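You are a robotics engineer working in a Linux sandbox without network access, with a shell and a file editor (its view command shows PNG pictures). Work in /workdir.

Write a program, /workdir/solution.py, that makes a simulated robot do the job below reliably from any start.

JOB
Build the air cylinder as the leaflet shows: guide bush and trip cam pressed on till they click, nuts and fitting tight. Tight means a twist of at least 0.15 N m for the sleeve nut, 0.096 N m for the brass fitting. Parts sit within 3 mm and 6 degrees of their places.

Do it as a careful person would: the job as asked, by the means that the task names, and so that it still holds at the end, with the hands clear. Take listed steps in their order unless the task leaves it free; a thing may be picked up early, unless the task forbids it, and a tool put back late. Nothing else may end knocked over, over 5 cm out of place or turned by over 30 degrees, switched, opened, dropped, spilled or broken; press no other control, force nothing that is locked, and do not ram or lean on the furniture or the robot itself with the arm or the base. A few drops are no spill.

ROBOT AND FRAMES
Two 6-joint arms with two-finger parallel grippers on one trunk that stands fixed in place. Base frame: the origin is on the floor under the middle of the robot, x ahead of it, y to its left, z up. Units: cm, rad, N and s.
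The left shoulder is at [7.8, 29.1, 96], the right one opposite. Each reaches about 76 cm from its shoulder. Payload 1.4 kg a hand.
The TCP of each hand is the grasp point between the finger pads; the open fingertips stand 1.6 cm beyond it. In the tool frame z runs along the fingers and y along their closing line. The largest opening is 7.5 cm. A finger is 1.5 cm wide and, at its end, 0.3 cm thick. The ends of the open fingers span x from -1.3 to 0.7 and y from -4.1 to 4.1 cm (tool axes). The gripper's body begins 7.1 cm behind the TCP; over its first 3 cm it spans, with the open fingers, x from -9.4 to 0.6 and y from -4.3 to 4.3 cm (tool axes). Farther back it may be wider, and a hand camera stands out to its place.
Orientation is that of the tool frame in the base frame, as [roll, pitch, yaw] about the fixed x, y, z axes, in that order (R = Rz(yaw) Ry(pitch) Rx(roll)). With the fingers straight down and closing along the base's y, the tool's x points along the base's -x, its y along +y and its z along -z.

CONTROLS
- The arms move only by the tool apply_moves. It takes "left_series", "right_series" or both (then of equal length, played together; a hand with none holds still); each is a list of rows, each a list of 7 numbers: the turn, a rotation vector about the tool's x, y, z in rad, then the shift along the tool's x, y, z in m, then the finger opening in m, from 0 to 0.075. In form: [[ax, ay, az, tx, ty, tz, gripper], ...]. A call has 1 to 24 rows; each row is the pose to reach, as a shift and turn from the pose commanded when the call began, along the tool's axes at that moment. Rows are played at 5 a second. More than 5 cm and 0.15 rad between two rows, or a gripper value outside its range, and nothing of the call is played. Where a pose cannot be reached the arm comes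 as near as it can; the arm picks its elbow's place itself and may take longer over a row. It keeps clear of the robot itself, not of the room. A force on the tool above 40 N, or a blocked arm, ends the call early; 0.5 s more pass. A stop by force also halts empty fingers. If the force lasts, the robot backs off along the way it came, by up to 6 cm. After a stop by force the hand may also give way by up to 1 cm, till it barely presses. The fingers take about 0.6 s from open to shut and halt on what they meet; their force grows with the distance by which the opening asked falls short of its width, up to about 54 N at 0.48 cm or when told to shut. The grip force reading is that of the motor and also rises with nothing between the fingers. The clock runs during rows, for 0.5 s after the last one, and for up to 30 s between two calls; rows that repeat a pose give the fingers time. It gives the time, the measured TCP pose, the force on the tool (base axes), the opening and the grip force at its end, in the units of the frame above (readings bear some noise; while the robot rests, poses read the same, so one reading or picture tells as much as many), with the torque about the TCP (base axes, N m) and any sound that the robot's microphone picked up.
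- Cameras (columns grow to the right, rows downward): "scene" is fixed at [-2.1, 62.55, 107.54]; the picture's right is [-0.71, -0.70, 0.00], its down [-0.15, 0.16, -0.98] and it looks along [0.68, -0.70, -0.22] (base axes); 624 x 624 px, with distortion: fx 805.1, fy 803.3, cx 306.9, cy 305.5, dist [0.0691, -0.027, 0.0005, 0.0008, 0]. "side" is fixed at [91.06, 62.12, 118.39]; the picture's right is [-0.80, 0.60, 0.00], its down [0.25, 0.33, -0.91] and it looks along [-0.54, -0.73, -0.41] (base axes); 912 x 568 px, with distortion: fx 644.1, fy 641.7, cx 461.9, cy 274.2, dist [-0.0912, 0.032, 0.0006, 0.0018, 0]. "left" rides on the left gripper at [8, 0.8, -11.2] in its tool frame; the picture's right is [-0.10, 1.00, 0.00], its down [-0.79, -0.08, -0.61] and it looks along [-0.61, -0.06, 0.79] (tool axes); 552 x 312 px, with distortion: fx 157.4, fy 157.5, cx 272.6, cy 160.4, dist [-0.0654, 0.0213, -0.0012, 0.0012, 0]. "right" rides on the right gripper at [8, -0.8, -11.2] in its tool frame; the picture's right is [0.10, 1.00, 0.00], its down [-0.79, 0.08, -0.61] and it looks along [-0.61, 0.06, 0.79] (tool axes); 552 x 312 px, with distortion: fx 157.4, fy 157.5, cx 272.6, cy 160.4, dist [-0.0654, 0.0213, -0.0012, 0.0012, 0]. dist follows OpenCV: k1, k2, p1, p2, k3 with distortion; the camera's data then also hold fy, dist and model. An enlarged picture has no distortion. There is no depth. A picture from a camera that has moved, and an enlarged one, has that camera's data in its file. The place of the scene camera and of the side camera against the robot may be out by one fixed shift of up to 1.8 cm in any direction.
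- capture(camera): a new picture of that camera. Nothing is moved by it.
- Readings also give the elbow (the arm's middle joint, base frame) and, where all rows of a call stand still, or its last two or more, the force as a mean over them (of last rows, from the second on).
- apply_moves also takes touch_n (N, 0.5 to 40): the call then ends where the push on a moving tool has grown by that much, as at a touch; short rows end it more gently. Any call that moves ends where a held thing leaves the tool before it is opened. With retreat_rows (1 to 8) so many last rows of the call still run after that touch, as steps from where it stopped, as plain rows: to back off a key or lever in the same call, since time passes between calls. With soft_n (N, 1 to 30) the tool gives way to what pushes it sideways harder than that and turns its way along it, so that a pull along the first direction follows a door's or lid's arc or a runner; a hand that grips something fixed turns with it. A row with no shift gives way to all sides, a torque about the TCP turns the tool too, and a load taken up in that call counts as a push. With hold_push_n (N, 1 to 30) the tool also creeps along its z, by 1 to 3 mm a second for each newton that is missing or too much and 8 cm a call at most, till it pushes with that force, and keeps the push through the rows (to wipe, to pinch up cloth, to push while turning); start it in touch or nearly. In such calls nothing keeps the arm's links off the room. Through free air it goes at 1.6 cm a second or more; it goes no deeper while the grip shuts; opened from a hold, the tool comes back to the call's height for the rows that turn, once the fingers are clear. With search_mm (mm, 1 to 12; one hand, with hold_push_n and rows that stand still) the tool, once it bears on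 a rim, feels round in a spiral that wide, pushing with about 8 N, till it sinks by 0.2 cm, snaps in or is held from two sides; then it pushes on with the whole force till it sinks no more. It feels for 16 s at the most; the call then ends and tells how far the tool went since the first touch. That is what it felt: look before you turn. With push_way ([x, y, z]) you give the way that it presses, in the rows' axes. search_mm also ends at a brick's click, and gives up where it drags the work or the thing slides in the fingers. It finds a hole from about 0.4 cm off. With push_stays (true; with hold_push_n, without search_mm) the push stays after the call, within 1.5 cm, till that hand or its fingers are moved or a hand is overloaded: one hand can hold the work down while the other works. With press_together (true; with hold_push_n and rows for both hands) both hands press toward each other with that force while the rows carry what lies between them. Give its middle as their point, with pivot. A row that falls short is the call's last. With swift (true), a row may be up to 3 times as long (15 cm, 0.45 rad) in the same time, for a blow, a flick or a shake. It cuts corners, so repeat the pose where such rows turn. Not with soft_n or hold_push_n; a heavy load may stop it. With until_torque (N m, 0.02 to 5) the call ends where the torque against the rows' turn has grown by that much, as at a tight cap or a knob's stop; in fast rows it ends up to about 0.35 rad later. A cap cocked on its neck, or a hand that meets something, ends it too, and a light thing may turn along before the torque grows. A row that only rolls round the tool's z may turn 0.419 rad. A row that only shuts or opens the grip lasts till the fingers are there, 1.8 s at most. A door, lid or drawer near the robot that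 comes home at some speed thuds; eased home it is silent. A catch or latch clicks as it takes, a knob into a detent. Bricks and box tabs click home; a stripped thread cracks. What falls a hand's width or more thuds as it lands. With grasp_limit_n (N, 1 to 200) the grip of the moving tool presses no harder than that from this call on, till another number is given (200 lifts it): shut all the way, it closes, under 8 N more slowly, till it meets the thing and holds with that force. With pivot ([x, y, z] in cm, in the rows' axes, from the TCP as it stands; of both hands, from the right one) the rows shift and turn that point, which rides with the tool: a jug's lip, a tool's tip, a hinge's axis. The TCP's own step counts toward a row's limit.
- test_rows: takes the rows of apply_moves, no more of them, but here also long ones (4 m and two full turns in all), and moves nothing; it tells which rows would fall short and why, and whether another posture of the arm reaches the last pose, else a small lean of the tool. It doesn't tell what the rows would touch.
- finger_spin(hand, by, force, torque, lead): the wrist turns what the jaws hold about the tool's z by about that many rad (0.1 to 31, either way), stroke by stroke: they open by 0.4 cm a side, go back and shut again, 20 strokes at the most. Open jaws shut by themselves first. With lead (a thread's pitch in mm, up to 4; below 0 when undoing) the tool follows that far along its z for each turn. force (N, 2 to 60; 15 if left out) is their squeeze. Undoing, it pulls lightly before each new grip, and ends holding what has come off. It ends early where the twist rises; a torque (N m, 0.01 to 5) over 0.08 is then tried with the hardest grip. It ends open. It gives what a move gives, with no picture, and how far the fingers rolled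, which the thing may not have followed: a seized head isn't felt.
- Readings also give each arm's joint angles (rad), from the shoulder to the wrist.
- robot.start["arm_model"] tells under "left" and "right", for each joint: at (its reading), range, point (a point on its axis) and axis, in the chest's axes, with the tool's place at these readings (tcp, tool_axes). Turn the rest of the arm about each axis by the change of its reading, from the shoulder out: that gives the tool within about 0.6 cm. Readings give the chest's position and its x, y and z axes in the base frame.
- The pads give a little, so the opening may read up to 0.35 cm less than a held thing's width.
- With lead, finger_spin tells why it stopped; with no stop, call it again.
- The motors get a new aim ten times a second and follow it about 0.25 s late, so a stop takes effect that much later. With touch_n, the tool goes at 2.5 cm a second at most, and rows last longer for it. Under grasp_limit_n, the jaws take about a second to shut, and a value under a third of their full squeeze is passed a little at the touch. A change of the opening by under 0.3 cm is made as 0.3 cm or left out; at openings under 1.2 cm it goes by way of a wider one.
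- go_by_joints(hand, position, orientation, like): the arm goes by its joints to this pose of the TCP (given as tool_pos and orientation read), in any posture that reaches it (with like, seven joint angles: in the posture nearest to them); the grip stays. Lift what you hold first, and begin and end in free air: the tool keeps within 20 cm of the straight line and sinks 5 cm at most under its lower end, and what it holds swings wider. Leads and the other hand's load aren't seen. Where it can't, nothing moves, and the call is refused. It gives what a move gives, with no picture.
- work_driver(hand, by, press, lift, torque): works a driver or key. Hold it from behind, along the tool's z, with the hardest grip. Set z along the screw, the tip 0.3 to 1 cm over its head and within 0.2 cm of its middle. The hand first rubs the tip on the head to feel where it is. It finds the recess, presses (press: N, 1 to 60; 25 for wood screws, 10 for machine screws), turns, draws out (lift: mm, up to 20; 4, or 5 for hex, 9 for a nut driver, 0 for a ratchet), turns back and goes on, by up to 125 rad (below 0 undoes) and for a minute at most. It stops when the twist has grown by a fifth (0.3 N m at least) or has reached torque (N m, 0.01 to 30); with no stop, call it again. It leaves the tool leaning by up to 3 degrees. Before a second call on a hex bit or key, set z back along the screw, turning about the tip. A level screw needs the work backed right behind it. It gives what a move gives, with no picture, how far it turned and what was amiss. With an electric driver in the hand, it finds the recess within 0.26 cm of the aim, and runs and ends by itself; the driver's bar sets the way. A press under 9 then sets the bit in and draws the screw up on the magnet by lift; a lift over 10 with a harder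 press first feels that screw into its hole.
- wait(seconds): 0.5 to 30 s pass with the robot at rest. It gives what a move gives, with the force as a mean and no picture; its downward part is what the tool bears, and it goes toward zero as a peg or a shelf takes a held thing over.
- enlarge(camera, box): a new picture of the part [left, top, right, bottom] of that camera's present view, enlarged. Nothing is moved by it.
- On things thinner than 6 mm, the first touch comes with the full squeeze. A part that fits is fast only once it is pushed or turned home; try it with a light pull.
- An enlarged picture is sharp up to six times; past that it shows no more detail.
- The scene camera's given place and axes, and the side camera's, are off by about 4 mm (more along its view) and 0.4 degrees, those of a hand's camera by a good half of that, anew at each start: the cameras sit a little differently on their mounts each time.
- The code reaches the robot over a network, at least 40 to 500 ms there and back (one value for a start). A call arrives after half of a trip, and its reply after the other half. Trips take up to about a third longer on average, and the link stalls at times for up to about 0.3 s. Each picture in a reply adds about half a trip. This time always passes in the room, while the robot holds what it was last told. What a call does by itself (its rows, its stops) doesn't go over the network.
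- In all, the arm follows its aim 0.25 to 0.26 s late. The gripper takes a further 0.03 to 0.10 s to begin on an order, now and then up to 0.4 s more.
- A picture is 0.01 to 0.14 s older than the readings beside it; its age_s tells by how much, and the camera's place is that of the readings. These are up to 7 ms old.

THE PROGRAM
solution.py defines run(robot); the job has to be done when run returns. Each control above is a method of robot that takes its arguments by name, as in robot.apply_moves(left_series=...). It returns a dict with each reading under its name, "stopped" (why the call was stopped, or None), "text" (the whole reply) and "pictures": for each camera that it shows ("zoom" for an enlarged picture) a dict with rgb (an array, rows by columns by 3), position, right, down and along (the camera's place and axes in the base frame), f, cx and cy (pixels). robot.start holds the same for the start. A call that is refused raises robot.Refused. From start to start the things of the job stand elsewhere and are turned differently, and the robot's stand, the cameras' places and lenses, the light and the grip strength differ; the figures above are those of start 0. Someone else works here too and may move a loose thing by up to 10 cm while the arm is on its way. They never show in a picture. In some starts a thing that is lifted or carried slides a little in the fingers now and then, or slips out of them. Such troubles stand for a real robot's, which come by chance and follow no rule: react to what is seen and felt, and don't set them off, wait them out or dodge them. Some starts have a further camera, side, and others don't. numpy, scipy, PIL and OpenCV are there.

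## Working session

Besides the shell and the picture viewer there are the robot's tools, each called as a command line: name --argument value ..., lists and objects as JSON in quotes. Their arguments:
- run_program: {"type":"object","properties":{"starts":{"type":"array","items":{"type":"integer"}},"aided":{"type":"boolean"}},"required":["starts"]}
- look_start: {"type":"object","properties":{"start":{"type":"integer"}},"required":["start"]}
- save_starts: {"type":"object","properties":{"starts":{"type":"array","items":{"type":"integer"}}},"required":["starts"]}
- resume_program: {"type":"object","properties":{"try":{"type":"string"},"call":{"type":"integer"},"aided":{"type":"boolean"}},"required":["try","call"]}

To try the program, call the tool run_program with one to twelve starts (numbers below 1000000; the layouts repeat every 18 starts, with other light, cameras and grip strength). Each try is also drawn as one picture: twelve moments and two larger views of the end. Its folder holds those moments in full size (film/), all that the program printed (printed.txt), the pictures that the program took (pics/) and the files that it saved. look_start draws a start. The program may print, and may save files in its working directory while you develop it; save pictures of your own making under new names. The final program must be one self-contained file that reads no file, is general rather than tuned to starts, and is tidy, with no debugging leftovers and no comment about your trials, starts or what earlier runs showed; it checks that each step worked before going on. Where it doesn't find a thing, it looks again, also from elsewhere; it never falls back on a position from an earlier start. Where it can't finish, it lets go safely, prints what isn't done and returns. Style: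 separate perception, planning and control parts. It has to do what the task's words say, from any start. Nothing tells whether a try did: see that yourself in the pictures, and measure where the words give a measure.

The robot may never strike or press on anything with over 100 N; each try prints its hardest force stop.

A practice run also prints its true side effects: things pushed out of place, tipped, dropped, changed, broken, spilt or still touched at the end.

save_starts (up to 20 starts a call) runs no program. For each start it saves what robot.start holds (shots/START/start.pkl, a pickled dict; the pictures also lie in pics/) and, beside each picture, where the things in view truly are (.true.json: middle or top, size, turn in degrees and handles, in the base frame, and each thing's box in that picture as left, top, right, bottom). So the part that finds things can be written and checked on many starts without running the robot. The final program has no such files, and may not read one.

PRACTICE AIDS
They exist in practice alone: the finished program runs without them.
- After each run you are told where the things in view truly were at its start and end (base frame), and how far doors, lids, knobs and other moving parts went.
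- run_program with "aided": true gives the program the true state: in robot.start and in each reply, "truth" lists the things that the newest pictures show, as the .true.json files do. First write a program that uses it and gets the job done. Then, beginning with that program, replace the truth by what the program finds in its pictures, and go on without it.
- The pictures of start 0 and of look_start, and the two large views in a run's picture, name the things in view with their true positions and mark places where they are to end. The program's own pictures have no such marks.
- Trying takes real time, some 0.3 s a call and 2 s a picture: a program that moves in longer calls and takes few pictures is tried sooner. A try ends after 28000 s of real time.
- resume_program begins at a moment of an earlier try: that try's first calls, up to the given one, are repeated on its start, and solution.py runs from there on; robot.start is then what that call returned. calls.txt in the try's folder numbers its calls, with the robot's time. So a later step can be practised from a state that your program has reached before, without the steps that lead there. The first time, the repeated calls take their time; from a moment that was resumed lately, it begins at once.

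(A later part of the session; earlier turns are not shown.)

```bash
cd /workdir && cat src/37_finding.py src/38_room.py src/39_scene.py src/50_kinematics.py
```

```text
def mat_colour(views):
    """The logarithm of the mat's colour in views of one camera, or None where they show little of it."""
    xs, ys = np.meshgrid(np.arange(*MAT_X) + 0.5, np.arange(*MAT_Y) + 0.5)
    points, colours = np.c_[xs.ravel(), ys.ravel(), np.zeros(xs.size)], []
    for view in views:
        pixels = view.project(points)
        colours.append(sample(view.rgb, pixels[None])[0][view.shows(pixels)].astype(float))
    colours = np.log(np.vstack(colours) + 6)
    colours = colours[(colours[:, 1] - colours[:, 0] > 0.15) & (colours[:, 1] - colours[:, 2] > -0.02)]
    return np.median(colours, 0) if len(colours) > 20 else None


def tint_of(colours, reference):
    """Redness, blueness and brightness of colours against a reference."""
    red, green, blue = np.moveaxis(np.log(colours.astype(np.float32) + 6) - reference.astype(np.float32), -1, 0)
    return np.stack([red - green, blue - green, green], -1)


class ColourVolume:
    """For a grid of places over the table: how well the views agree that they have a part's colour."""

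    STEP = 0.45

    def __init__(self, views, low, high, solids):
        self.low, self.shape = np.array(low, float), np.ceil(np.subtract(high, low) / self.STEP).astype(int)
        points = self.low + np.indices(self.shape).reshape(3, -1).T * self.STEP
        self.open = points[:, 2] > floor_under(points) + 0.1
        self.points, self.groups = points, []
        self.fill(solids)
        references = {camera: mat_colour([view for view in views if view.camera == camera])
                      for camera in {view.camera for view in views}}
        for eye in {tuple(view.eye) for view in views if references[view.camera] is not None}:
            group = sorted((view for view in views if tuple(view.eye) == eye), key=lambda view: view.focal[0])
            colours, seen = np.zeros((len(points), 3), np.uint8), np.zeros(len(points), bool)
            for view in group:
                pixels = view.project(points)
                shown = np.flatnonzero(view.shows(pixels))
                column, row = (pixels[shown] + 0.5).astype(int).T
                colours[shown], seen[shown] = cv2.blur(view.rgb, (3, 3))[row, column] if view.focal[0] > 300 else view.rgb[row, column], True
            self.groups.append((group[0], tint_of(colours, references[group[0].camera]), seen))

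    def fill(self, bodies, margin=0.15):
        """Rules out the places within bodies."""
        for shape, pose in bodies:
            for hull in shape.hulls:
                corners = transform(pose, hull.corners)
                first = np.clip((corners.min(0) - margin - self.low) // self.STEP, 0, self.shape).astype(int)
                last = np.clip((corners.max(0) + margin - self.low) // self.STEP + 1, 0, self.shape).astype(int)
                near = np.arange(len(self.open)).reshape(self.shape)[tuple(map(slice, first, last))].ravel()
                self.open[near[hull.distance(transform(inverse(pose), self.points[near])) < margin]] = False

    def agreement(self, kind, bodies):
        """For each place the share of the views that see a part's colour there, squared; and as much
        for those places alone whose colour the bodies behind them cannot account for."""
        matches = np.array([seen & ((tints >= kind.tint[:, 0]) & (tints <= kind.tint[:, 1])).all(1)
                            for _, tints, seen in self.groups])
        likely = np.flatnonzero(self.open & (matches.sum(0) >= max(2, len(matches) // 3)))
        agreement, witnesses = np.zeros((2, len(self.points)), np.float32)
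        clear = np.array([seen[likely] for _, _, seen in self.groups])
        for shown, (view, _, _) in zip(clear, self.groups):
            shown[shown] = ~hidden_by([*view.blockers, *bodies], self.points[likely[shown]], view.eye)
        agreement[likely] = ((matches[:, likely] & clear).sum(0) / (clear.sum(0) + 0.6)) ** 2
        for match, (view, _, _) in zip(matches, self.groups):
            which = np.flatnonzero(match & (agreement > 0.25))
            behind = view.eye + (self.points[which] - view.eye) * view.eye[2] / (view.eye[2] - self.points[which, 2:])
            witnesses[which] += not kind.grey or (
                ~hidden_by([*view.blockers, *bodies], behind, view.eye, -0.3) & (TABLE.distance(behind - Z_AXIS) < 0))
        return agreement.reshape(self.shape), agreement * (witnesses >= 2)

    def look_up(self, values, points):
        cells = ((points - self.low) / self.STEP + 0.5).astype(np.int32)
        inside = ((cells >= 0) & (cells < self.shape)).all(-1)
        return np.where(inside, values.take(cells @ np.array(values.strides, np.int32) // values.itemsize, mode="clip"), 0)


def floor_under(points):
    """Height of the table, the mat or the base plate under points."""
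    x, y = points[..., 0], points[..., 1]
    on_mat = (x > MAT_X[0]) & (x < MAT_X[1]) & (np.abs(y) < MAT_Y[1])
    return np.where((np.abs(x) < PLATE[0]) & (np.abs(y) < PLATE[1]), PLATE[2], np.where(on_mat, 0, TABLE_Z))


def height_over_floor(kind, pose):
    points = placed(pose, kind.clouds)[0][0][:3].T
    return float((points[:, 2] - floor_under(points)).min())


class PartFinder:
    """Finds loose parts: by their colour where they may be, and by their edges how they lie.

    It looks for them on the table, or else perched anywhere on the cylinder.
    """

    LEAST_MERIT, SURE_MERIT = 0.6, 0.85
    OVER_TABLE, ROUND_CYLINDER = ((-25.5, -33, -0.55), (32, 38, 13)), ((-6, -10, 1.65), (6, 6, 21))

    def __init__(self, views, bodies, perched=False):
        self.views, self.bodies, self.perched, self.random = views, list(bodies), perched, np.random.default_rng(0)
        self.volume = ColourVolume(views, *(self.ROUND_CYLINDER if perched else self.OVER_TABLE), bodies)

    def find(self, kind, count):
        """The poses of up to so many parts of a kind. Later searches take them as known."""
        (agreement, seeds), found, poses = self.volume.agreement(kind, self.bodies), [], []
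        seeds = agreement.ravel() if self.perched else seeds
        proposals = self.propose(kind, agreement, seeds) if seeds.any() else []
        proposals = [pose for pose, score in proposals if score > 0.4 * proposals[0][1]]
        while proposals and len(found) < count + 16 and sum(merit > self.SURE_MERIT for _, merit in found) < count:
            near = [norm(transform(pose, kind.heart) - transform(proposals[0], kind.heart)) < 2.0 for pose in proposals]
            found.append(self.confirm(kind, agreement, list(itertools.compress(proposals, near))))
            proposals = [pose for pose, done in zip(proposals, near) if not done]
        note("find", kind.name, self.perched, trace_found(self, found))
        for pose, merit in sorted(found, key=lambda entry: -entry[1]):
            apart = all(norm(pose[:3, 3] - other[:3, 3]) > 1.5 for other in poses)
            if merit > self.LEAST_MERIT and len(poses) < count and apart:
                poses.append(pose)
                self.bodies.append((kind.shape, pose))
                self.volume.fill(self.bodies[-1:], 0.35)
        return poses

    def hover(self, kind, pose):
        """How far a pose is above where the part would lie."""
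        return 0.0 if self.perched else height_over_floor(kind, pose)

    def filling(self, kind, agreement, places, axes):
        """How much more of its colour there is within a part than round it, for many poses."""
        inner, outer = (self.volume.look_up(agreement, places[:, None] + probes @ axes.transpose(0, 2, 1)).mean(1)
                        for probes in (kind.core, kind.shell))
        return inner - outer

    def propose(self, kind, agreement, seeds):
        """Poses on the table in which a part would fill a patch of its colour, with their scores."""
        random, feet = self.random, kind.corners[::1 + len(kind.corners) // 40]

        def rate(places, axes):
            if not self.perched:
                lowest = places[:, None] + feet @ axes.transpose(0, 2, 1)
                places = places + Z_AXIS * (floor_under(lowest) - lowest[..., 2]).max(1)[:, None]
            return places, self.filling(kind, agreement, places, axes)

        weights, count, tries = seeds.astype(float) ** 2, int(4000 * kind.radius), 12
        tilts = np.where(random.random(count) < 0.6, random.choice(kind.rests, count), np.arccos(random.uniform(-1, 1, count)))
        axes = Rotation.from_euler("ZYZ", np.c_[random.uniform(0, 7, count), tilts, random.uniform(0, 7, count)]).as_matrix()
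        places, scores = rate(self.volume.points[random.choice(len(weights), count, p=weights / weights.sum())]
                              - np.einsum("nij,nj->ni", axes, random.choice(kind.core, count)), axes)
        best = distinct(kind, places, axes, scores, 150)
        places, axes, scores = places[best], axes[best], scores[best]
        for spread in (0.5, 0.5, 0.35, 0.25, 0.15) if best else ():
            turns = random.normal(size=(len(places) * tries, 3)) * spread * (0.6 / kind.radius if kind.radius > 3 else 0)
            new_axes = Rotation.from_rotvec(turns).as_matrix() @ axes.repeat(tries, 0)
            new_places, new_scores = rate(places.repeat(tries, 0) + random.normal(size=turns.shape) * spread, new_axes)
            pick = new_scores.reshape(-1, tries).argmax(1) + np.arange(len(places)) * tries
            better = new_scores[pick] > scores
            for old, new in ((places, new_places), (axes, new_axes), (scores, new_scores)):
                old[better] = new[pick][better]
        return [(frame(places[i], axes[i]), scores[i]) for i in distinct(kind, places, axes, scores, 120)]

    def confirm(self, kind, agreement, poses):
        """The best pose that a fit from about these poses leads to, and its merit."""
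        def merit(fit):
            filling = self.filling(kind, agreement, fit.pose[None, :3, 3], fit.pose[None, :3, :3])[0]
            return (fit.share / kind.clarity * min(1, fit.expected / 60) * np.clip(filling / 0.3, 0, 1) ** 0.5
                    * (1 - 0.4 * np.clip((abs(self.hover(kind, fit.pose)) - 0.1) / 0.5, 0, 1)))

        def rough(start):
            heart = frame(kind.heart)
            start = fit_part(kind.bulk, start @ heart, views[:5], (0.7, 0.45, 0.25), loose, pixel_spacing=6)
            if kind.heart.any():
                return fit_part(kind.shape, start.pose @ inverse(heart), views[:5], (1.0, 0.5, 0.25), loose, pixel_spacing=8)
            return start

        def polish(starts):
            return max((fit_part(kind.shape, fit.pose, views, (0.3, 0.2, 0.12, 0.07), loose)
                        for fit in sorted(map(rough, starts), key=merit)[-2:]), key=merit)

        centre, loose = transform(poses[0], kind.heart), stiffness(0.6, 0.35)
        views = views_for(kind, self.views, frame(centre, poses[0][:3, :3]), self.bodies)
        resting = [rotation(Z_AXIS * azimuth) @ rotation(Y_AXIS * rest) for rest in kind.rests
                   for azimuth in (kind.SPINS[::3] if 0 < rest < np.pi else [0] if kind.round else kind.SPINS[:6])]
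        best = polish(poses[:5] + [frame(centre - axes @ kind.heart, axes) for axes in resting])
        for attempt in range(4):
            if merit(best) < 0.35 or (attempt > 0 and merit(best) > self.SURE_MERIT):
                break
            flips = [best.pose @ frame(2 * kind.heart + Z_AXIS * shift, rotation(X_AXIS * np.pi))
                     for shift in (-1, -0.5, 0, 0.5, 1)]
            nudges = [moved(best.pose, self.random.normal(size=6) * np.repeat([0.4, 0.7 / kind.radius], 3)) for _ in range(6)]
            nudges.append(shifted(best.pose, -Z_AXIS * self.hover(kind, best.pose)))
            best = max(best, polish(nudges if attempt else flips), key=merit)
        return best.pose, merit(best)


def distinct(kind, places, axes, scores, most):
    """Indices of the best poses, leaving out those much like a better one."""
    chosen, scores, hearts = [], scores.copy(), places + axes @ kind.heart
    while len(chosen) < most and scores.max(initial=0) > 0:
        best = int(np.argmax(scores))
        chosen.append(best)
        near = np.linalg.norm(hearts - hearts[best], axis=1) < 1.5
        likeness = axes[:, :, 2] @ axes[best, :, 2]
        scores[near] *= 0.93
        scores[near & ((np.abs(likeness) if kind.reversible else likeness) > 0.87)] = 0
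    return chosen


def fit_furniture(shape, guesses, views, occluders, information):
    """The pose of a large body, fitted to whole pictures from several first guesses."""
    def find_marks(pose, tolerance):
        return [marks for view in views for marks in body_marks(view, shape, pose, occluders, tolerance, pixel_spacing=12)]

    fits = sorted((align(guess, find_marks, (2.5, 1.5, 0.7), information) for guess in guesses), key=lambda fit: -fit.share)
    return max((align(fit.pose, find_marks, (1.5, 1.0, 0.6, 0.35, 0.2), information) for fit in fits[:4]),
               key=lambda fit: fit.share)


def find_room(views, kit_origin):
    """The tray, the leaflet and the robot's trunk as bodies."""
    views = [view for view in views if view.distortion.any()]
    on_table, fixture = stiffness((3, 3, 0.05), (0.002, 0.002, 0.1)), [(FIXTURE, np.eye(4))]
    trunk = fit_furniture(TRUNK, [frame((x, 0, z) - kit_origin) for x in (-2, 0, 2) for z in (-1.5, 1.5)], views, [],
                          stiffness(2, 0.001))
    tray = fit_furniture(TRAY, [frame((3, MAT_Y[1] + gap, 0)) for gap in (2.5, 4.5, 6.5)], views, [], on_table)
    leaflet = fit_furniture(LEAFLET, [frame((MAT_X[1] + gap, y, 0), rotation(Z_AXIS * turn)) for gap in (3.5, 6, 8.5)
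                                      for y in (-6, -3, 0, 3, 6) for turn in (-0.12, 0, 0.12)], views, fixture, on_table)
    note("room", *[(f.pose[:3, 3], round(f.share, 2), int(f.expected)) for f in (trunk, tray, leaflet)])
    return [(TRUNK, trunk.pose), (TRAY, tray.pose), (LEAFLET, leaflet.pose)]


# =============================================================================================
# Perception: what is known of the scene
# =============================================================================================

class Part:
    """One part of the kit. Its pose is None while it is held or lost, its place None while it is loose.

    An inspected pose was seen from close by, a doubted one was not borne out, and a fast part is pressed
    or screwed on. It is counted how often the part was dropped, not seen where it should be, searched
    for in vain and let go in its place.
    """

    def __init__(self, kind, pose=None):
        self.kind, self.pose, self.place = kind, pose, None
        self.inspected = self.doubted = self.fast = False
        self.losses = self.misses = self.vain_searches = self.insertions = 0


class Scene:
    """The things round the robot."""

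    SEARCH_ORDER = (RING, SPRING, CAP, CAM, FITTING, BUSH, NUT, BARREL, PISTON, WASHER)

    def __init__(self):
        self.room = [(FIXTURE, np.eye(4)), (SHIRTS, np.eye(4))]
        pegs = iter(WASHER_PEGS)
        self.parts = [Part(place.kind, WASHER.standing(*next(pegs), PEG_TOP) if place.kind is WASHER else None)
                      for place in PLACES]

    def loose(self):
        return [part for part in self.parts if part.place is None]

    def needs_search(self):
        return any(part.doubted or (part.pose is None and part.vain_searches < 2) for part in self.loose())

    def part_in(self, place):
        return next((part for part in self.parts if part.place is place), None)

    def bodies(self, *without):
        return self.room + [(part.kind.shape, part.pose) for part in self.parts
                            if part.pose is not None and part not in without]

    def landmarks_and_occluders(self):
        landmarks = [(part.kind.shape, part.pose) for part in self.parts if part.place and part.kind in (CAP, BARREL)]
        known = [FIXTURE, *(shape for shape, _ in landmarks)]
        return dict(landmarks=landmarks, occluders=[body for body in self.bodies() if body[0] not in known])

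    def guide_to(self, place):
        return next((part for part in self.parts if part.kind is place.guide), None)

    def guide_offset(self, place, height):
        """How far the part that guides another one to a place is off the cylinder's axis, at about a height."""
        guide = self.guide_to(place)
        if not guide:
            return np.zeros(3)
        along = np.clip(height - guide.pose[2, 3], -guide.kind.height / 2, guide.kind.height / 2)
        return np.clip(transform(guide.pose, Z_AXIS * along * guide.pose[2, 2]), -0.3, 0.3) * [1, 1, 0]

    def update(self, views):
        """Checks the loose parts against views of the whole table, and finds those that are lost or have moved."""
        def in_doubt(part):
            if part.doubted or part.pose is None:
                return True
            fit, merit = refit(part.kind, part.pose, views, self.bodies(part), 0.2, 0.08)
            note("check", part.kind.name, "merit %.2f n %d" % (merit, fit.expected), fit.pose[:3, 3])
            return 0 < merit < 0.5 and fit.expected > 40

        doubted = list(filter(in_doubt, self.loose()))
        finder = PartFinder(views, self.bodies(*doubted))
        for kind in sorted({part.kind for part in doubted}, key=self.SEARCH_ORDER.index):
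            parts = [part for part in doubted if part.kind is kind]
            poses = finder.find(kind, len(parts))
            if len(poses) < len(parts) and any(part.losses or part.insertions for part in parts):
                poses += PartFinder(views, finder.bodies, perched=True).find(kind, len(parts) - len(poses))
            poses += [part.pose for part in parts if part.pose is not None
                      and all(norm(part.pose[:3, 3] - pose[:3, 3]) > 1.5 for pose in poses)]
            for part, pose in zip(parts, itertools.chain(poses, itertools.repeat(None))):
                part.pose, part.inspected, part.doubted = pose, False, False
                part.vain_searches = part.vain_searches + 1 if pose is None else 0

# =============================================================================================
# Planning: the arms' kinematics
# =============================================================================================

class Chain:
    """Nominal kinematics of one arm in the base frame.

    Its six angles are azimuth, shoulder, elbow, wrist pitch, wrist yaw and roll; the last two are
    zero when the tool lies in the arm's plane with its x toward the robot.
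    """

    def __init__(self, model, chest):
        foot, shoulder, _, elbow, wrist, on_yaw, on_roll = np.array(model["point"], float)
        at, axes = np.array(model["at"], float), np.array(model["axis"], float)
        radial = unit((shoulder - foot) * [1, 1, 0])
        self.base = chest + [foot[0], foot[1], shoulder[2]]
        self.offset = (shoulder - foot) @ radial
        self.upper, self.fore = norm(elbow - shoulder), norm(wrist - elbow)
        self.crank = at[1] + at[3] - np.arctan2((wrist - elbow) @ radial, (wrist - elbow)[2])
        hub = on_roll + axes[6] * ((on_yaw - on_roll) @ axes[6])
        self.neck = norm(hub - wrist)
        self.tcp = np.array(model["tool_axes"], float) @ (np.array(model["tcp"], float) - hub)
        limits = np.array(model["range"], float)[[0, 1, 3, 4, 5, 6]]
        limits[0] = sorted(limits[0] * np.sign(axes[0][2]))
        limits[4] -= limits[4].mean()
        limits[2, 0] = self.crank + 0.3
        self.low, self.high = limits.T

    def links(self, angles):
        """A point on each joint's axis, these axes, and the tool's pose."""
        radial, lateral = heading(angles[0]), heading(angles[0] + np.pi / 2)
        leans = np.cumsum(angles[1:4]) - [0, self.crank, 0]
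        ways = np.outer(np.sin(leans), radial) + np.outer(np.cos(leans), Z_AXIS)
        shoulder = self.base + self.offset * radial
        elbow, wrist, hub = shoulder + np.cumsum(ways * [[self.upper], [self.fore], [self.neck]], 0)
        inward = cross(lateral, ways[2])
        axes = np.array([inward, lateral, ways[2]]).T @ rotation(X_AXIS * angles[4]) @ rotation(Z_AXIS * angles[5])
        return (np.array([self.base, shoulder, elbow, wrist, hub, hub]),
                np.array([Z_AXIS, lateral, lateral, lateral, inward, axes[:, 2]]), frame(hub + axes @ self.tcp, axes))

    def pose(self, angles):
        return self.links(angles)[2]

    def angles(self, poses):
        """The angles for one or many tool poses, whatever the limits; beyond reach the elbow's is negative."""
        x, y, z = poses[..., :3, 0], poses[..., :3, 1], poses[..., :3, 2]
        hub = poses[..., :3, 3] - poses[..., :3, :3] @ self.tcp - self.base
        azimuth = np.arctan2(hub[..., 1], hub[..., 0])
        cos, sin = np.cos(azimuth), np.sin(azimuth)
        pitch = np.arctan2(z[..., 0] * cos + z[..., 1] * sin, z[..., 2]) % (2 * np.pi)
        yaw = np.arcsin(np.clip(z[..., 0] * sin - z[..., 1] * cos, -1, 1))
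        inward = np.stack([np.cos(pitch) * cos, np.cos(pitch) * sin, -np.sin(pitch)], -1)
        roll = np.arctan2(-(y * inward).sum(-1), (x * inward).sum(-1))
        out = np.hypot(hub[..., 0], hub[..., 1]) - self.offset - self.neck * np.sin(pitch)
        up = hub[..., 2] - self.neck * np.cos(pitch)
        cosine = (out * out + up * up - self.upper ** 2 - self.fore ** 2) / (2 * self.upper * self.fore)
        bend = np.arccos(np.clip(cosine, -1, 1))
        shoulder = np.arctan2(out, up) - np.arctan2(self.fore * np.sin(bend), self.upper + self.fore * np.cos(bend))
        elbow = bend + self.crank
        return np.stack([azimuth, shoulder, np.where(cosine < 1, elbow, -cosine), pitch - shoulder - elbow, yaw, roll], -1)

    def leeway(self, angles):
        """How far the angles are from their limits."""
        return np.minimum(angles - self.low, self.high - angles).min(-1)


class Kinematics:
    """Where an arm's tool truly is in the kit frame, learnt from what the hand's camera sees.

    Each joint has four errors: an offset, a sag under the hand's weight, a play that this weight takes
    up, and a fault of scale. Then come a shift and turn of the arm's base, and of the tool. What the last
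    sighting leaves unexplained is kept as a local correction that fades with the distance from that posture.
    """

    SPREADS = np.r_[0.02, 0.02, 0.02, 0.07, 0.05, 0.04, 0, 2e-4, 2e-4, 1e-3, 1e-3, 1e-3, 0, 0, 0, 0.005, 0.005, 0.005,
                    [0.01] * 6, 2.5, 2.5, 1.5, 0.006, 0.012, 0.012, 0.1, 0.1, 0.1, 0.003, 0.003, 0.003]
    SLACK = np.diag(np.r_[[0.05] * 3, [0.002] * 3] ** 2)
    HAND_CENTRE, USUAL_ANGLES, FADE = (-3.5, 0, -12), (0, 0.5, 1.3, 1.0, 0, 0), 0.6

    def __init__(self, chain, kit_origin):
        self.chain, self.kit_origin = chain, kit_origin
        self.errors, self.covariance = np.zeros_like(self.SPREADS), np.diag(self.SPREADS ** 2)
        self.sightings = []
        self.local_angles, self.local_error = np.zeros(6), np.zeros(6)
        self._apply_errors()

    def _apply_errors(self):
        base = self.chain.base
        self.base = moved(frame(base - self.kit_origin), self.errors[24:30]) @ frame(-base)
        self.tool = moved(np.eye(4), self.errors[30:])

    def _factors(self, angles):
        """What the joints' errors are multiplied by in a posture."""
        points, axes, pose = self.chain.links(angles)
        arms = transform(pose, self.HAND_CENTRE) - points
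        levers = axes[:, 1] * arms[:, 0] - axes[:, 0] * arms[:, 1]
        return np.concatenate([np.ones(6), levers, np.tanh(levers), angles - self.USUAL_ANGLES])

    def _bias(self, angles):
        return (self.errors[:24] * self._factors(angles)).reshape(4, 6).sum(0)

    def _local(self, angles):
        return self.local_error * np.exp(-np.sum((angles - self.local_angles) ** 2) / self.FADE ** 2)

    def links(self, angles):
        """As Chain.links, for read angles, in the kit frame."""
        points, axes, pose = self.chain.links(angles + self._bias(angles))
        return transform(self.base, points), axes @ self.base[:3, :3].T, self.base @ pose @ self.tool

    def pose(self, angles):
        return moved(self.links(angles)[2], self._local(angles))

    def rough_angles(self, poses):
        return self.chain.angles(inverse(self.base) @ poses @ inverse(self.tool)) - self.errors[:6]

    def angles(self, pose):
        """The angles to be read when the tool is truly at a pose."""
        angles = self.rough_angles(pose)
        for _ in range(2):
            angles = self.rough_angles(moved(pose, -self._local(angles))) + self.errors[:6] - self._bias(angles)
        return angles

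    def leeway(self, angles):
        return np.minimum(self.chain.leeway(angles), self.chain.leeway(angles + self.errors[:6]) + 0.02)

    def _jacobian(self, angles):
        points, axes, pose = self.links(angles)
        joints = np.c_[np.cross(axes, pose[:3, 3] - points), axes].T
        base = np.eye(6)
        base[:3, 3:] = -cross_matrix(pose[:3, 3] - points[0])
        return pose, np.c_[np.tile(joints, 4) * self._factors(angles), base, np.kron(np.eye(2), pose[:3, :3])]

    def uncertainty(self, angles):
        jacobian = self._jacobian(angles)[1]
        return jacobian @ self.covariance @ jacobian.T + self.SLACK

    def learn(self, angles, pose, covariance):
        """Takes in that the tool was seen at a pose while the joints read these angles."""
        others = [seen for seen in self.sightings if np.abs(seen[0] - angles).max() > 0.08]
        self.sightings = others[-50:] + [(angles, pose, np.linalg.inv(covariance + self.SLACK))]
        for _ in range(3 if len(self.sightings) < 4 else 1):
            information, pull = np.eye(len(self.errors)), -self.errors / np.maximum(self.SPREADS, 1e-9)
            for seen_angles, seen_pose, weight in self.sightings:
                expected, jacobian = self._jacobian(seen_angles)
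                jacobian, miss = jacobian * self.SPREADS, difference(seen_pose, expected)
                weight = weight / max(1.0, np.sqrt(miss @ weight @ miss / 50)) if len(self.sightings) > 5 else weight
                information += jacobian.T @ weight @ jacobian
                pull += jacobian.T @ weight @ miss
            self.errors = self.errors + self.SPREADS * np.linalg.solve(information, pull)
            self.covariance = np.linalg.inv(information) * np.outer(self.SPREADS, self.SPREADS)
            self._apply_errors()
        self.local_angles, self.local_error = angles, difference(pose, self.links(angles)[2])


def tool_axes(azimuth, tilt):
    """Tool orientation with a level closing line, whose fingers lean by tilt from straight down toward azimuth."""
    return rotation(Z_AXIS * azimuth) @ rotation(Y_AXIS * (np.pi - tilt))
```

```bash
cd /workdir && cat src/55_paths.py src/58_viewpoints.py src/60_grasps.py
```

```text
# =============================================================================================
# Planning: clearance and paths
# =============================================================================================

class Obstacles:
    """Bodies, given as (shape, pose), that a moving arm has to keep clear of."""

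    def __init__(self, bodies):
        self.bodies, self.planes, boxes = bodies, [], []
        for shape, pose in bodies:
            for hull in shape.hulls:
                normals, corners = hull.normals @ pose[:3, :3].T, transform(pose, hull.corners)
                self.planes.append(np.c_[normals, hull.offsets - normals @ pose[:3, 3]].astype(np.float32))
                boxes.append((corners.min(0), corners.max(0)))
        self.low, self.high = np.array(boxes).transpose(1, 0, 2)

    def clearance(self, clouds, enough=2.0, hopeless=0.0):
        """The least gap to clouds of balls, each given as (4 x n centres, radius), up to enough."""
        for centres, radius in clouds:
            gaps = np.maximum(self.low - centres[:3].max(1), centres[:3].min(1) - self.high).max(1) - radius
            for index in np.argsort(gaps):
                if gaps[index] >= enough or enough < hopeless:
                    break
                enough = min(enough, float((self.planes[index] @ centres).max(0).min()) - radius)
        return enough


class ArmBody:
    """The room that one arm takes up."""

    FINGER_CLOUDS = {side: [(cloud([p for p in finger.skin(0.3) if p[2] > -2.4]), 0.0),
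                            (cloud([p for p in finger.skin(0.75) if p[2] < -2.2]), 0.2)]
                     for side, finger in FINGERS.items()}
    PALM_CLOUD = (cloud([p for p in PALM.skin(0.75) if p[2] > -10.9]), 0.2)
    MOTOR_CLOUD = (cloud([(-4.4, 0, z) for z in (-11, -13, -15, -17)]), 3.1)

    def __init__(self, kinematics, camera_offset):
        self.kinematics, self.camera_arm = kinematics, camera_arm_shape(camera_offset)
        self.palm_clouds = [self.PALM_CLOUD, (cloud(self.camera_arm.skin(0.75)), 0.35), self.MOTOR_CLOUD]

    @classmethod
    def finger_clouds(cls, pose, opening):
        fingers = [placed(pose @ frame((0, side * opening / 2, 0)), clouds)
                   for side, clouds in cls.FINGER_CLOUDS.items()]
        return list(itertools.chain(*zip(*fingers)))

    def hand_clouds(self, pose, opening):
        return self.finger_clouds(pose, opening) + placed(pose, self.palm_clouds)

    @staticmethod
    def limbs(points, axes):
        """Start, end and radius of the upper arm, the forearm, the neck and the wrist's motor."""
        return [(points[1], points[2], 4.2), (points[2], points[3], 3.6), (points[3], points[4] - 4 * axes[4], 3.6),
                (points[4] - 3 * axes[4], points[4] - 6.2 * axes[4], 3.6)]

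    def clouds(self, angles, opening, load=(), pose=None):
        """The moving part of the arm; load holds clouds in the tool frame."""
        points, axes, rough_pose = self.kinematics.links(angles)
        pose = rough_pose if pose is None else pose
        limbs = np.vstack([np.linspace(start, end, int(norm(end - start) / 3) + 2)
                           for start, end, _ in self.limbs(points, axes)[1:]])
        return [*self.hand_clouds(pose, opening), *placed(pose, load), (cloud(limbs), 3.8)]

    def hand_bodies(self, pose, opening):
        return [*finger_bodies(pose, opening), (PALM, pose), (self.camera_arm, pose)]

    def limb_bodies(self, angles):
        shape = Shape()
        for limb in self.limbs(*self.kinematics.links(angles)[:2]):
            shape.add_limb(*limb)
        return [(shape, np.eye(4))]


class PathFinder:
    """Finds a way through joint space that keeps well clear, but for where it starts and ends."""

    LEVERS, MARGIN = np.array([55, 55, 45, 26, 19, 14]), 2.5

    def __init__(self, clearance, low, high, start, goal):
        self.clearance, self.low, self.high, self.ends = clearance, low, high, np.array([start, goal])
        self.end_gaps = np.array([clearance(start), clearance(goal)])
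        self.random, self.caution = np.random.default_rng(0), 1.0

    def length(self, a, b):
        return np.linalg.norm((b - a) * self.LEVERS, axis=-1)

    def margin(self, angles):
        least = np.minimum(self.end_gaps - 0.05, 0.8 * self.caution * self.end_gaps)
        return min(self.caution * self.MARGIN, *(least + 0.08 * self.caution * self.length(self.ends, angles)))

    def reach(self, a, b):
        """The share of the straight way from a to b that is free."""
        length, done, share = self.length(a, b) + 1e-6, 0.0, 0.0
        while True:
            angles = a + (b - a) * share
            gap, margin = self.clearance(angles), self.margin(angles)
            if gap < margin:
                return done
            if share == 1:
                return 1.0
            done, share = share, min(1.0, share + max(0.6, gap - 0.6 * margin) / length)

    def path(self):
        """Corners of the way, or None."""
        for self.caution in (1.0, 0.6, 0.35):
            corners = self._explore(*self.ends)
            if corners is not None:
                return self._shorten(corners)
        return None

    def _explore(self, start, goal):
        if self.reach(start, goal) == 1:
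            return [start, goal]
        trees = [[[start]], [[goal]]]
        for attempt in range(200):
            spread = min(0.25 + 0.01 * attempt, 1.0)
            aim = start + (goal - start) * self.random.uniform() + self.random.normal(size=6) * spread
            aim, ends = np.clip(aim - [0, 0.25, 0, 0, 0, 0], self.low, self.high), [None, None]
            for index in (attempt % 2, 1 - attempt % 2):
                branch = trees[index][int(np.argmin(self.length(np.array([b[-1] for b in trees[index]]), aim)))]
                share = self.reach(branch[-1], aim)
                aim = branch[-1] + (aim - branch[-1]) * share
                ends[index] = branch + [aim]
                if share > 0:
                    trees[index].append(ends[index])
            if share == 1:
                return ends[0] + ends[1][-2::-1]
        return None

    def _shorten(self, corners):
        for _ in range(3):
            points = [corners[0]] + [p for a, b in zip(corners, corners[1:]) for p in ((a + b) / 2, b)]
            corners, index = [points[-1]], len(points) - 1
            while index > 0:
                index = next(i for i in range(index) if i == index - 1 or self.reach(points[i], points[index]) == 1)
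                corners.append(points[index])
        return corners[::-1]


def leeway_cost(leeway):
    """Grows as a posture nears the joints' limits, and is endless at them."""
    return np.where(leeway > 0.05, 4 * np.maximum(0.25 - leeway, 0), np.inf)


def viewpoint(body, mount, points, distance, direction, obstacles, occluders):
    """A free posture from which a hand's camera sees most points past its fingers, along about a direction; or None."""
    axes = np.array([tool_axes(azimuth, tilt) for azimuth in np.radians(np.arange(0, 360, 15))
                     for tilt in (-0.3, 0, 0.2, 0.4, 0.6, 0.9)])
    rays = unit([(x, y, 1) for x, y in ((0, -0.25), (0, -0.6), (-0.7, -0.6), (0.7, -0.6), (-0.7, -0.2), (0.7, -0.2))])
    stretches = np.array([0.85, 1.0, 1.2, 1.5])
    which, ray, stretch = np.indices((len(axes), len(rays), len(stretches))).reshape(3, -1)
    directions = np.einsum("nij,nj->ni", axes[which], rays[ray] @ mount[:3, :3].T)
    eyes = points.mean(0) - directions * distance * stretches[stretch, None]
    poses = np.tile(np.eye(4), (len(which), 1, 1))
    poses[:, :3, :3], poses[:, :3, 3] = axes[which], eyes - axes[which] @ mount[:3, 3]
    angles = body.kinematics.rough_angles(poses)
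    costs = (1.5 * np.linalg.norm(directions - unit(direction), axis=1) + np.abs(np.log(stretches[stretch]))
             + 0.15 * np.abs(rays[ray, 0]) + leeway_cost(body.kinematics.leeway(angles) - 0.03))
    least, best = np.inf, None
    for index in np.argsort(costs)[:600]:
        if costs[index] >= least:
            break
        hidden = hidden_by(occluders, points, eyes[index]).mean()
        if (hidden < 0.5 and costs[index] + 3 * hidden < least
                and obstacles.clearance(body.clouds(angles[index], FULL_OPENING), 3.1, 3.0) > 3.0):
            least, best = costs[index] + 3 * hidden, angles[index]
    return best


def parking_angles(body, eyes, area):
    """A posture away from the work that hides little of the area from these places."""
    outward = np.sign(body.kinematics.chain.base[1])

    def cost(angles):
        bodies = body.hand_bodies(body.kinematics.pose(angles), FULL_OPENING) + body.limb_bodies(angles)
        return sum(hidden_by(bodies, area, eye).mean() for eye in eyes) + 0.05 * (abs(angles[0]) - angles[1])

    return min((np.array([outward * azimuth, shoulder, elbow, 1.2, 0, 0]) for azimuth in (0.2, 0.7, 1.3)
                for shoulder, elbow in ((-0.5, 1.9), (-0.8, 1.7), (-0.4, 1.1))), key=cost)


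# =============================================================================================
# Planning: grips, and the way of a part from where it lies to its place
# =============================================================================================

PAD = Hull(np.array([(x, y, z) for z, back, front, _, _ in FINGER_SECTIONS[:2] for x in (back, front) for y in (-9, 9)]))
PAD_POINTS = ((-0.05, 0, 1.15), (-0.35, 0, 0.7))
FINGER_CORNERS = np.array([(x, side * outer, z) for z, back, front, _, outer in FINGER_SECTIONS
                           for x in (back, front) for side in (-1, 1)])
PALM_CORNERS = Hull(np.vstack([hull.corners for shape in (PALM, camera_arm_shape(0.8), camera_arm_shape(-0.8))
                               for hull in shape.hulls])).corners


def grips_across(kind, low, high, width):
    """Poses of the tool that grip a part across its axis between two heights, each with its cost."""
    line, needed = np.outer(np.linspace(low, high, 60), Z_AXIS), min(high - low, 1.2)
    levels = [level for index, level in enumerate(np.arange(high + 0.25, low - 0.3, -min(0.25, needed / 4)))
              if min(high - level, level - low) < 0.8 or index % 5 == 0]
    part = Obstacles([(kind.shape, np.eye(4))])
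    for lean, level, pad in itertools.product(kind.leans, levels, PAD_POINTS):
        axes = tool_axes(0, lean)
        pose = frame(Z_AXIS * level - axes @ pad, axes)
        contact = (PAD.distance(transform(inverse(pose), line)) < -0.08).mean() * (high - low)
        if (contact > min(0.5, 0.7 * needed) and part.clearance(placed(pose, [ArmBody.PALM_CLOUD]), 0.6) > 0.5
                and part.clearance(ArmBody.finger_clouds(pose, width + 0.7), 0.2) > 0.1):
            yield pose, 1.5 * max(0, 1 - contact / needed) + 0.15 * (pad[2] > 1)


@functools.cache
def grips_of(kind, makeshift=False):
    """Poses of the tool in a part's frame, up to a spin about its axis, and how poorly each holds it.

    The makeshift ones take a part by its knob, or else askew.
    """
    grips = list(grips_across(kind, *kind.band, kind.width))
    if FLAT in kind.rests and kind.height < FULL_OPENING - 1.2:
        ends = [rotation(X_AXIS * side * np.pi / 2) for side in (-1, 1)]
        grips += [(frame(-axes @ pad, axes), 1.0) for axes in ends for pad in PAD_POINTS]
    if makeshift and kind.round:
        grips += [(turned(pose, rotation(X_AXIS * skew), Z_AXIS * transform(pose, PAD_POINTS[1])), cost + 2 + 5 * abs(skew))
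                  for pose, cost in grips for skew in (-0.4, -0.2, 0.2, 0.4)]
    if makeshift and kind.knob:
        grips += [(frame(axes=rotation(Z_AXIS * spin)) @ pose, cost + 2) for pose, cost in grips_across(kind, *kind.knob)
                  for spin in kind.SPINS[kind.SPINS < kind.spins[1]]]
    return tuple(map(np.array, zip(*grips)))


def grip_width(kind, grips):
    """How wide a part is between the fingers, for one or many poses of the tool in its frame."""
    across = kind.width
    if kind.knob:
        band = (np.outer(np.linspace(*kind.band, 5), Z_AXIS) - grips[..., None, :3, 3]) @ grips[..., :3, :3]
        across = np.where(PAD.distance(band.reshape(-1, 3)).reshape(band.shape[:-1]).min(-1) < 0, across, kind.knob[2])
    return np.where(np.abs(grips[..., 2, 1]) > 0.7, kind.height, across)


def levelled(kind, pose):
    """The same pose of a round part, spun so that its y axis is level."""
    if not kind.round:
        return pose
    axis = pose[:3, 2]
    tilt, azimuth = np.arccos(np.clip(axis[2], -1, 1)), np.arctan2(axis[1], axis[0])
    return frame(pose[:3, 3], rotation(Z_AXIS * azimuth) @ rotation(Y_AXIS * tilt))


class Hold:
    """How an arm holds a part at a station: the tool's pose, the opening with which the hand comes and
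    goes, and how far it rises straight up from there."""

    def __init__(self, station, arm, tool, opening, rise, cost):
        self.station, self.arm, self.tool = station, arm, tool
        self.opening, self.rise, self.cost = opening, rise, cost
        self.width = station.width_for(tool)

    @property
    def top(self):
        return shifted(self.tool, Z_AXIS * self.rise)


def dislike(arm, tools):
    """The cost of tool poses that are much like those in which an arm has failed before."""
    costs = np.zeros(tools.shape[:-2])
    for pose in arm.shunned:
        near = np.linalg.norm(tools[..., :3, 3] - pose[:3, 3], axis=-1) < 3
        costs += near * 4 * np.maximum((tools[..., :3, :3] * pose[:3, :3]).sum((-1, -2)) - 2.6, 0)
    return costs


def is_free(arm, tool, opening, room, gap, leeway=0.06):
    """Whether an arm reaches a pose of the tool and keeps a gap to the room there."""
    angles = arm.kinematics.rough_angles(tool)
    return (arm.kinematics.leeway(angles) > leeway
            and room.clearance(arm.body.clouds(angles, opening, pose=tool), gap + 0.1, gap) > gap)


class Station:
    """A pose in which a part is taken up or let go, with the holds that the arms have on it there.

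    place is the Place that the pose leads to, if any.
    """

    FLOOR_GAP, LEAST_GAP, FREE_GAP = 0.17, 0.12, 1.5

    def __init__(self, kind, pose, arms, room, grips, least_rise=2.5, cost=0.0, place=None):
        self.kind, self.pose, self.arms, self.room = kind, pose, arms, room
        self.least_rise, self.place, self.part = least_rise, place, Obstacles([(kind.shape, pose)])
        spins = np.array([frame(axes=rotation(Z_AXIS * spin)) for spin in kind.spins])
        self.tools, self.holds, self.load_gaps = pose @ spins[None] @ grips[:, None], {}, {}
        self.guesses = np.full((len(arms), *self.tools.shape[:2]), np.inf)
        free = self.tools[..., 2, 2] < 0.3
        tools, halves = self.tools[free], (grip_width(kind, grips)[:, None] * free)[free, None, None] / 2 + 0.5
        fingers = FINGER_CORNERS + halves * np.sign(FINGER_CORNERS) * Y_AXIS
        gaps = []
        for corners, gap in ((fingers, self.FLOOR_GAP), (PALM_CORNERS, 0.7)):
            corners = tools[:, None, :3, 3] + corners @ tools[:, :3, :3].transpose(0, 2, 1)
            gaps.append((corners[..., 2] - floor_under(corners)).min(1) - gap)
        free[free] = np.minimum(*gaps) > 0
        tools = self.tools[free]
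        for guesses, arm in zip(self.guesses, arms):
            leeway = np.min([arm.kinematics.leeway(arm.kinematics.rough_angles(frame(Z_AXIS * rise) @ tools))
                             for rise in (0, least_rise + 0.5)], 0)
            guesses[free] = cost + leeway_cost(leeway - 0.02) + 0.3 * (1 + tools[:, 2, 2]) + dislike(arm, tools)
        self.costs = self.guesses.min(2)

    def hold(self, arm_index, grip):
        """The best hold of one arm with one grip, or None. costs is exact for it from then on."""
        if (arm_index, grip) not in self.holds:
            guesses, best = self.guesses[arm_index, grip], None
            for spin in np.argsort(guesses):
                if guesses[spin] >= (best.cost - 0.1 if best else np.inf):
                    break
                hold = self.examine(self.arms[arm_index], self.tools[grip, spin], guesses[spin])
                best = hold if hold and (not best or hold.cost < best.cost) else best
            self.holds[arm_index, grip], self.costs[arm_index, grip] = best, best.cost if best else np.inf
        return self.holds[arm_index, grip]

    def width_for(self, tool):
        return float(grip_width(self.kind, inverse(self.pose) @ tool))

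    def examine(self, arm, tool, cost):
        width = self.width_for(tool)
        gap = self.room.clearance(arm.body.hand_clouds(tool, width), 0.7, self.LEAST_GAP)
        for play, penalty in ((0.7, 0), (0.35, 0.4)) if gap > self.LEAST_GAP else ():
            opening = min(width + 2 * play, FULL_OPENING)
            way = self.way_up(arm, tool, opening)
            if way:
                rise, least, last = way
                eye = (shifted(tool, Z_AXIS * rise) @ arm.mount)[:3, 3]
                cost += 1.5 * hidden_by(self.room.bodies, self.kind.crown(self.pose), eye).mean()
                return Hold(self, arm, tool, opening, rise,
                            cost + penalty + 2.5 * (0.7 - min(gap, least)) + 1.5 * max(0, self.FREE_GAP - last))
        return None

    def load_gap(self, rise):
        """The gap between the room and the part, once that has risen by so much."""
        if rise not in self.load_gaps:
            load = placed(shifted(self.pose, Z_AXIS * rise), self.kind.clouds)
            self.load_gaps[rise] = self.room.clearance(load, self.FREE_GAP, -9)
        return self.load_gaps[rise]

    def way_up(self, arm, tool, opening):
        """How far the hand rises till it is free, the least gap on the way and the gap at its end; or None."""
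        least, way = 0.7, None
        for rise in sorted({0, 1.2, 2.5, *(self.least_rise + np.array([0, 1.5, 3, 5, 7.5, 10, 13]))}):
            pose = shifted(tool, Z_AXIS * rise)
            angles = arm.kinematics.rough_angles(pose)
            if arm.kinematics.leeway(angles) < 0.06 or self.load_gap(rise) < min(0, self.load_gap(0)) - 0.3:
                break
            clouds = arm.body.clouds(angles, opening, pose=pose)
            gap, past_part = (body.clearance(clouds, self.FREE_GAP + 0.1, self.LEAST_GAP) for body in (self.room, self.part))
            if min(gap, past_part) < self.LEAST_GAP:
                break
            least = min(least, gap)
            if rise >= self.least_rise:
                last = min(gap, past_part + 0.4, self.load_gap(rise))
                way = (rise, least, last) if not way or last > way[2] + 0.1 else way
                if last >= self.FREE_GAP:
                    break
        return way


def cheapest_holds(stations, grip_costs):
    """The cheapest holds with one arm and one grip at all of the stations, and their cost."""
    best = np.inf, None
    while True:
        totals = sum(station.costs for station in stations) + grip_costs
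        choice = np.unravel_index(totals.argmin(), totals.shape)
        if totals[choice] >= best[0] - 0.15:
            return best
        if all(station.hold(*choice) for station in stations[::-1]):
            holds = [station.hold(*choice) for station in stations]
            best = min(best, (sum(hold.cost for hold in holds) + grip_costs[choice[1]], holds), key=lambda pair: pair[0])


class Carriage:
    """Plans how a part gets to its place, if need be by setting it down and taking it anew."""

    REGRIP_COST, GRAZE = 3.0, 0.25

    def __init__(self, place, arms, bodies):
        self.place, self.kind, self.arms, self.room = place, place.kind, arms, Obstacles(bodies)

    def goals(self, arms, grips):
        drops = [drop for drop in (0, 0.3, 0.6, 0.9, 1.5, 2.2, 2.9, 3.6) if drop <= self.place.drop]
        return [Station(self.kind, shifted(self.place.rest, Z_AXIS * drop), arms, self.room, grips,
                        max(2.5, self.place.depth + 1.5 - drop), 0.8 * drop, self.place) for drop in drops]

    def free_spots(self, count):
        """Places on the mat, well apart, with the most room round them."""
        spots = grid(np.arange(MAT_X[0] + 4, MAT_X[1] - 3, 1.5), np.arange(MAT_Y[0] + 4, MAT_Y[1] - 3, 1.5))
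        columns = [cloud([spot + Z_AXIS * z for z in (0.6, 4, 8)]) for spot in spots]
        room, chosen = np.array([self.room.clearance([(column, 0)], 7.0) for column in columns]), []
        while len(chosen) < count and room.max() > min(self.kind.radius, 4.0) + 1.2:
            chosen.append(spots[room.argmax()])
            room[np.linalg.norm(spots - chosen[-1], axis=1) < 9] = 0
        return chosen

    def rests(self, arms, grips, makeshift=False):
        """Stations on the mat. In a makeshift one, a part that was upside down is let go so as to topple over."""
        stations, tilts = [], self.kind.rests + (FLAT + 0.35,) * (makeshift and INVERTED in self.kind.rests)
        for spot, rest in itertools.product(self.free_spots(6), tilts):
            lying = 0 < rest < np.pi
            for azimuth in self.kind.SPINS[::2] if lying else [0] if self.kind.round else self.kind.SPINS[:6:2]:
                pose = frame(spot, rotation(Z_AXIS * azimuth) @ rotation(Y_AXIS * rest))
                pose = shifted(pose, -Z_AXIS * height_over_floor(self.kind, pose))
                corners = transform(pose, self.kind.corners)
                footing = np.linalg.norm(corners[corners[:, 2] < 0.05] - spot, axis=1).max()
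                if not floor_under(corners).any() and self.room.clearance(placed(pose, self.kind.clouds), 1.1) > 1:
                    cost = 0.1 if lying else max(0.0, 0.3 * self.kind.height / footing - 0.7)
                    lift = Z_AXIS * self.GRAZE * (self.kind is WASHER)
                    stations.append(Station(self.kind, shifted(pose, lift), arms, self.room, grips, cost=cost))
        if self.kind is RING:
            stations.append(Station(RING, RING.standing(0, PORT[1] + 0.2, PORT_TOP), arms, self.room, grips))
        return stations

    def first_move(self, pose):
        """The holds with which to take the part from a pose and to set it down, or None.

        Where there is no other way, the first is planned as if the part lay a little higher, so that
        the fingertips will graze what it lies on; and at last makeshift grips are tried.
        """
        flips = [np.eye(4), FLIP][:1 + self.kind.reversible]
        for lift, makeshift in ((0, False), (self.GRAZE, False), (self.GRAZE, True)):
            grips, grip_costs = grips_of(self.kind, makeshift)
            goals = self.goals(self.arms, grips)
            starts = [Station(self.kind, shifted(levelled(self.kind, pose @ flip), Z_AXIS * lift), self.arms,
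                              self.room, grips) for flip in flips]
            cost, holds = self.search(starts, [], goals, grip_costs)
            if cost > self.REGRIP_COST + 1.5:
                cost, holds = self.search(starts, self.rests(self.arms, grips, makeshift), goals, grip_costs)
            if holds:
                note("PLAN", self.kind.name, "%.1f" % cost, *map(describe, holds))
                return holds
        return None

    def spills(self, arms, grips):
        """Stations from which a held part is let fall a little way onto the mat, however it sits in the fingers."""
        stations = []
        for spot, azimuth, tilt in itertools.product(self.free_spots(3), (-0.8, 0, 0.8), (0.2, 0.6)):
            pose = frame(spot, tool_axes(azimuth, tilt) @ grips[0, :3, :3].T)
            lift = max(0.3 - height_over_floor(self.kind, pose), 2.2 - (pose @ grips[0])[2, 3])
            stations.append(Station(self.kind, shifted(pose, Z_AXIS * lift), arms, self.room, grips))
        return stations

    def from_hand(self, arm, to_place):
        """The hold with which to set down what an arm holds: in its place if it may be, else on the mat; or None."""
        grips = inverse(arm.held_pose)[None]
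        for stations in (self.goals, self.rests, self.spills)[not to_place:]:
            holds = list(filter(None, (station.hold(0, 0) for station in stations([arm], grips))))
            if holds:
                note("FROM HAND", self.kind.name, stations.__name__, describe(min(holds, key=lambda hold: hold.cost)))
                return min(holds, key=lambda hold: hold.cost)
        return None

    def search(self, starts, rests, goals, grip_costs):
        """Shortest way through the stations; a step is examined only once it lies on the best way."""
        stations, steps = starts + rests + goals, {}
        first_rest, first_goal = len(starts), len(starts + rests)
        lengths = np.full((len(stations),) * 2, np.inf)
        while True:
            costs = np.array([station.costs for station in stations])
            for a in range(first_rest if steps else first_goal):
                lengths[a, first_rest:] = (costs[a] + costs[first_rest:] + grip_costs).min((1, 2))
            lengths[:first_goal, first_goal:] = (costs[:first_goal, None] + costs[first_goal:] + grip_costs).min((2, 3))
            for step, (cost, _) in steps.items():
                lengths[step] = cost
            totals, before, _ = dijkstra(lengths + self.REGRIP_COST, indices=range(first_rest),
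                                         return_predecessors=True, min_only=True)
            way = [first_goal + int(totals[first_goal:].argmin())]
            if totals[way[0]] > 4 * self.REGRIP_COST + 15:
                return np.inf, None
            while before[way[0]] >= 0:
                way.insert(0, before[way[0]])
            unknown = [step for step in zip(way, way[1:]) if step not in steps]
            if not unknown:
                trace_way(self, [steps[step][1] for step in zip(way, way[1:])])
                return totals[way[-1]] - self.REGRIP_COST, steps[way[0], way[1]][1]
            a, b = unknown[0] if unknown[0][0] < first_rest else unknown[-1]
            steps[a, b] = cheapest_holds([stations[a], stations[b]], grip_costs)
```

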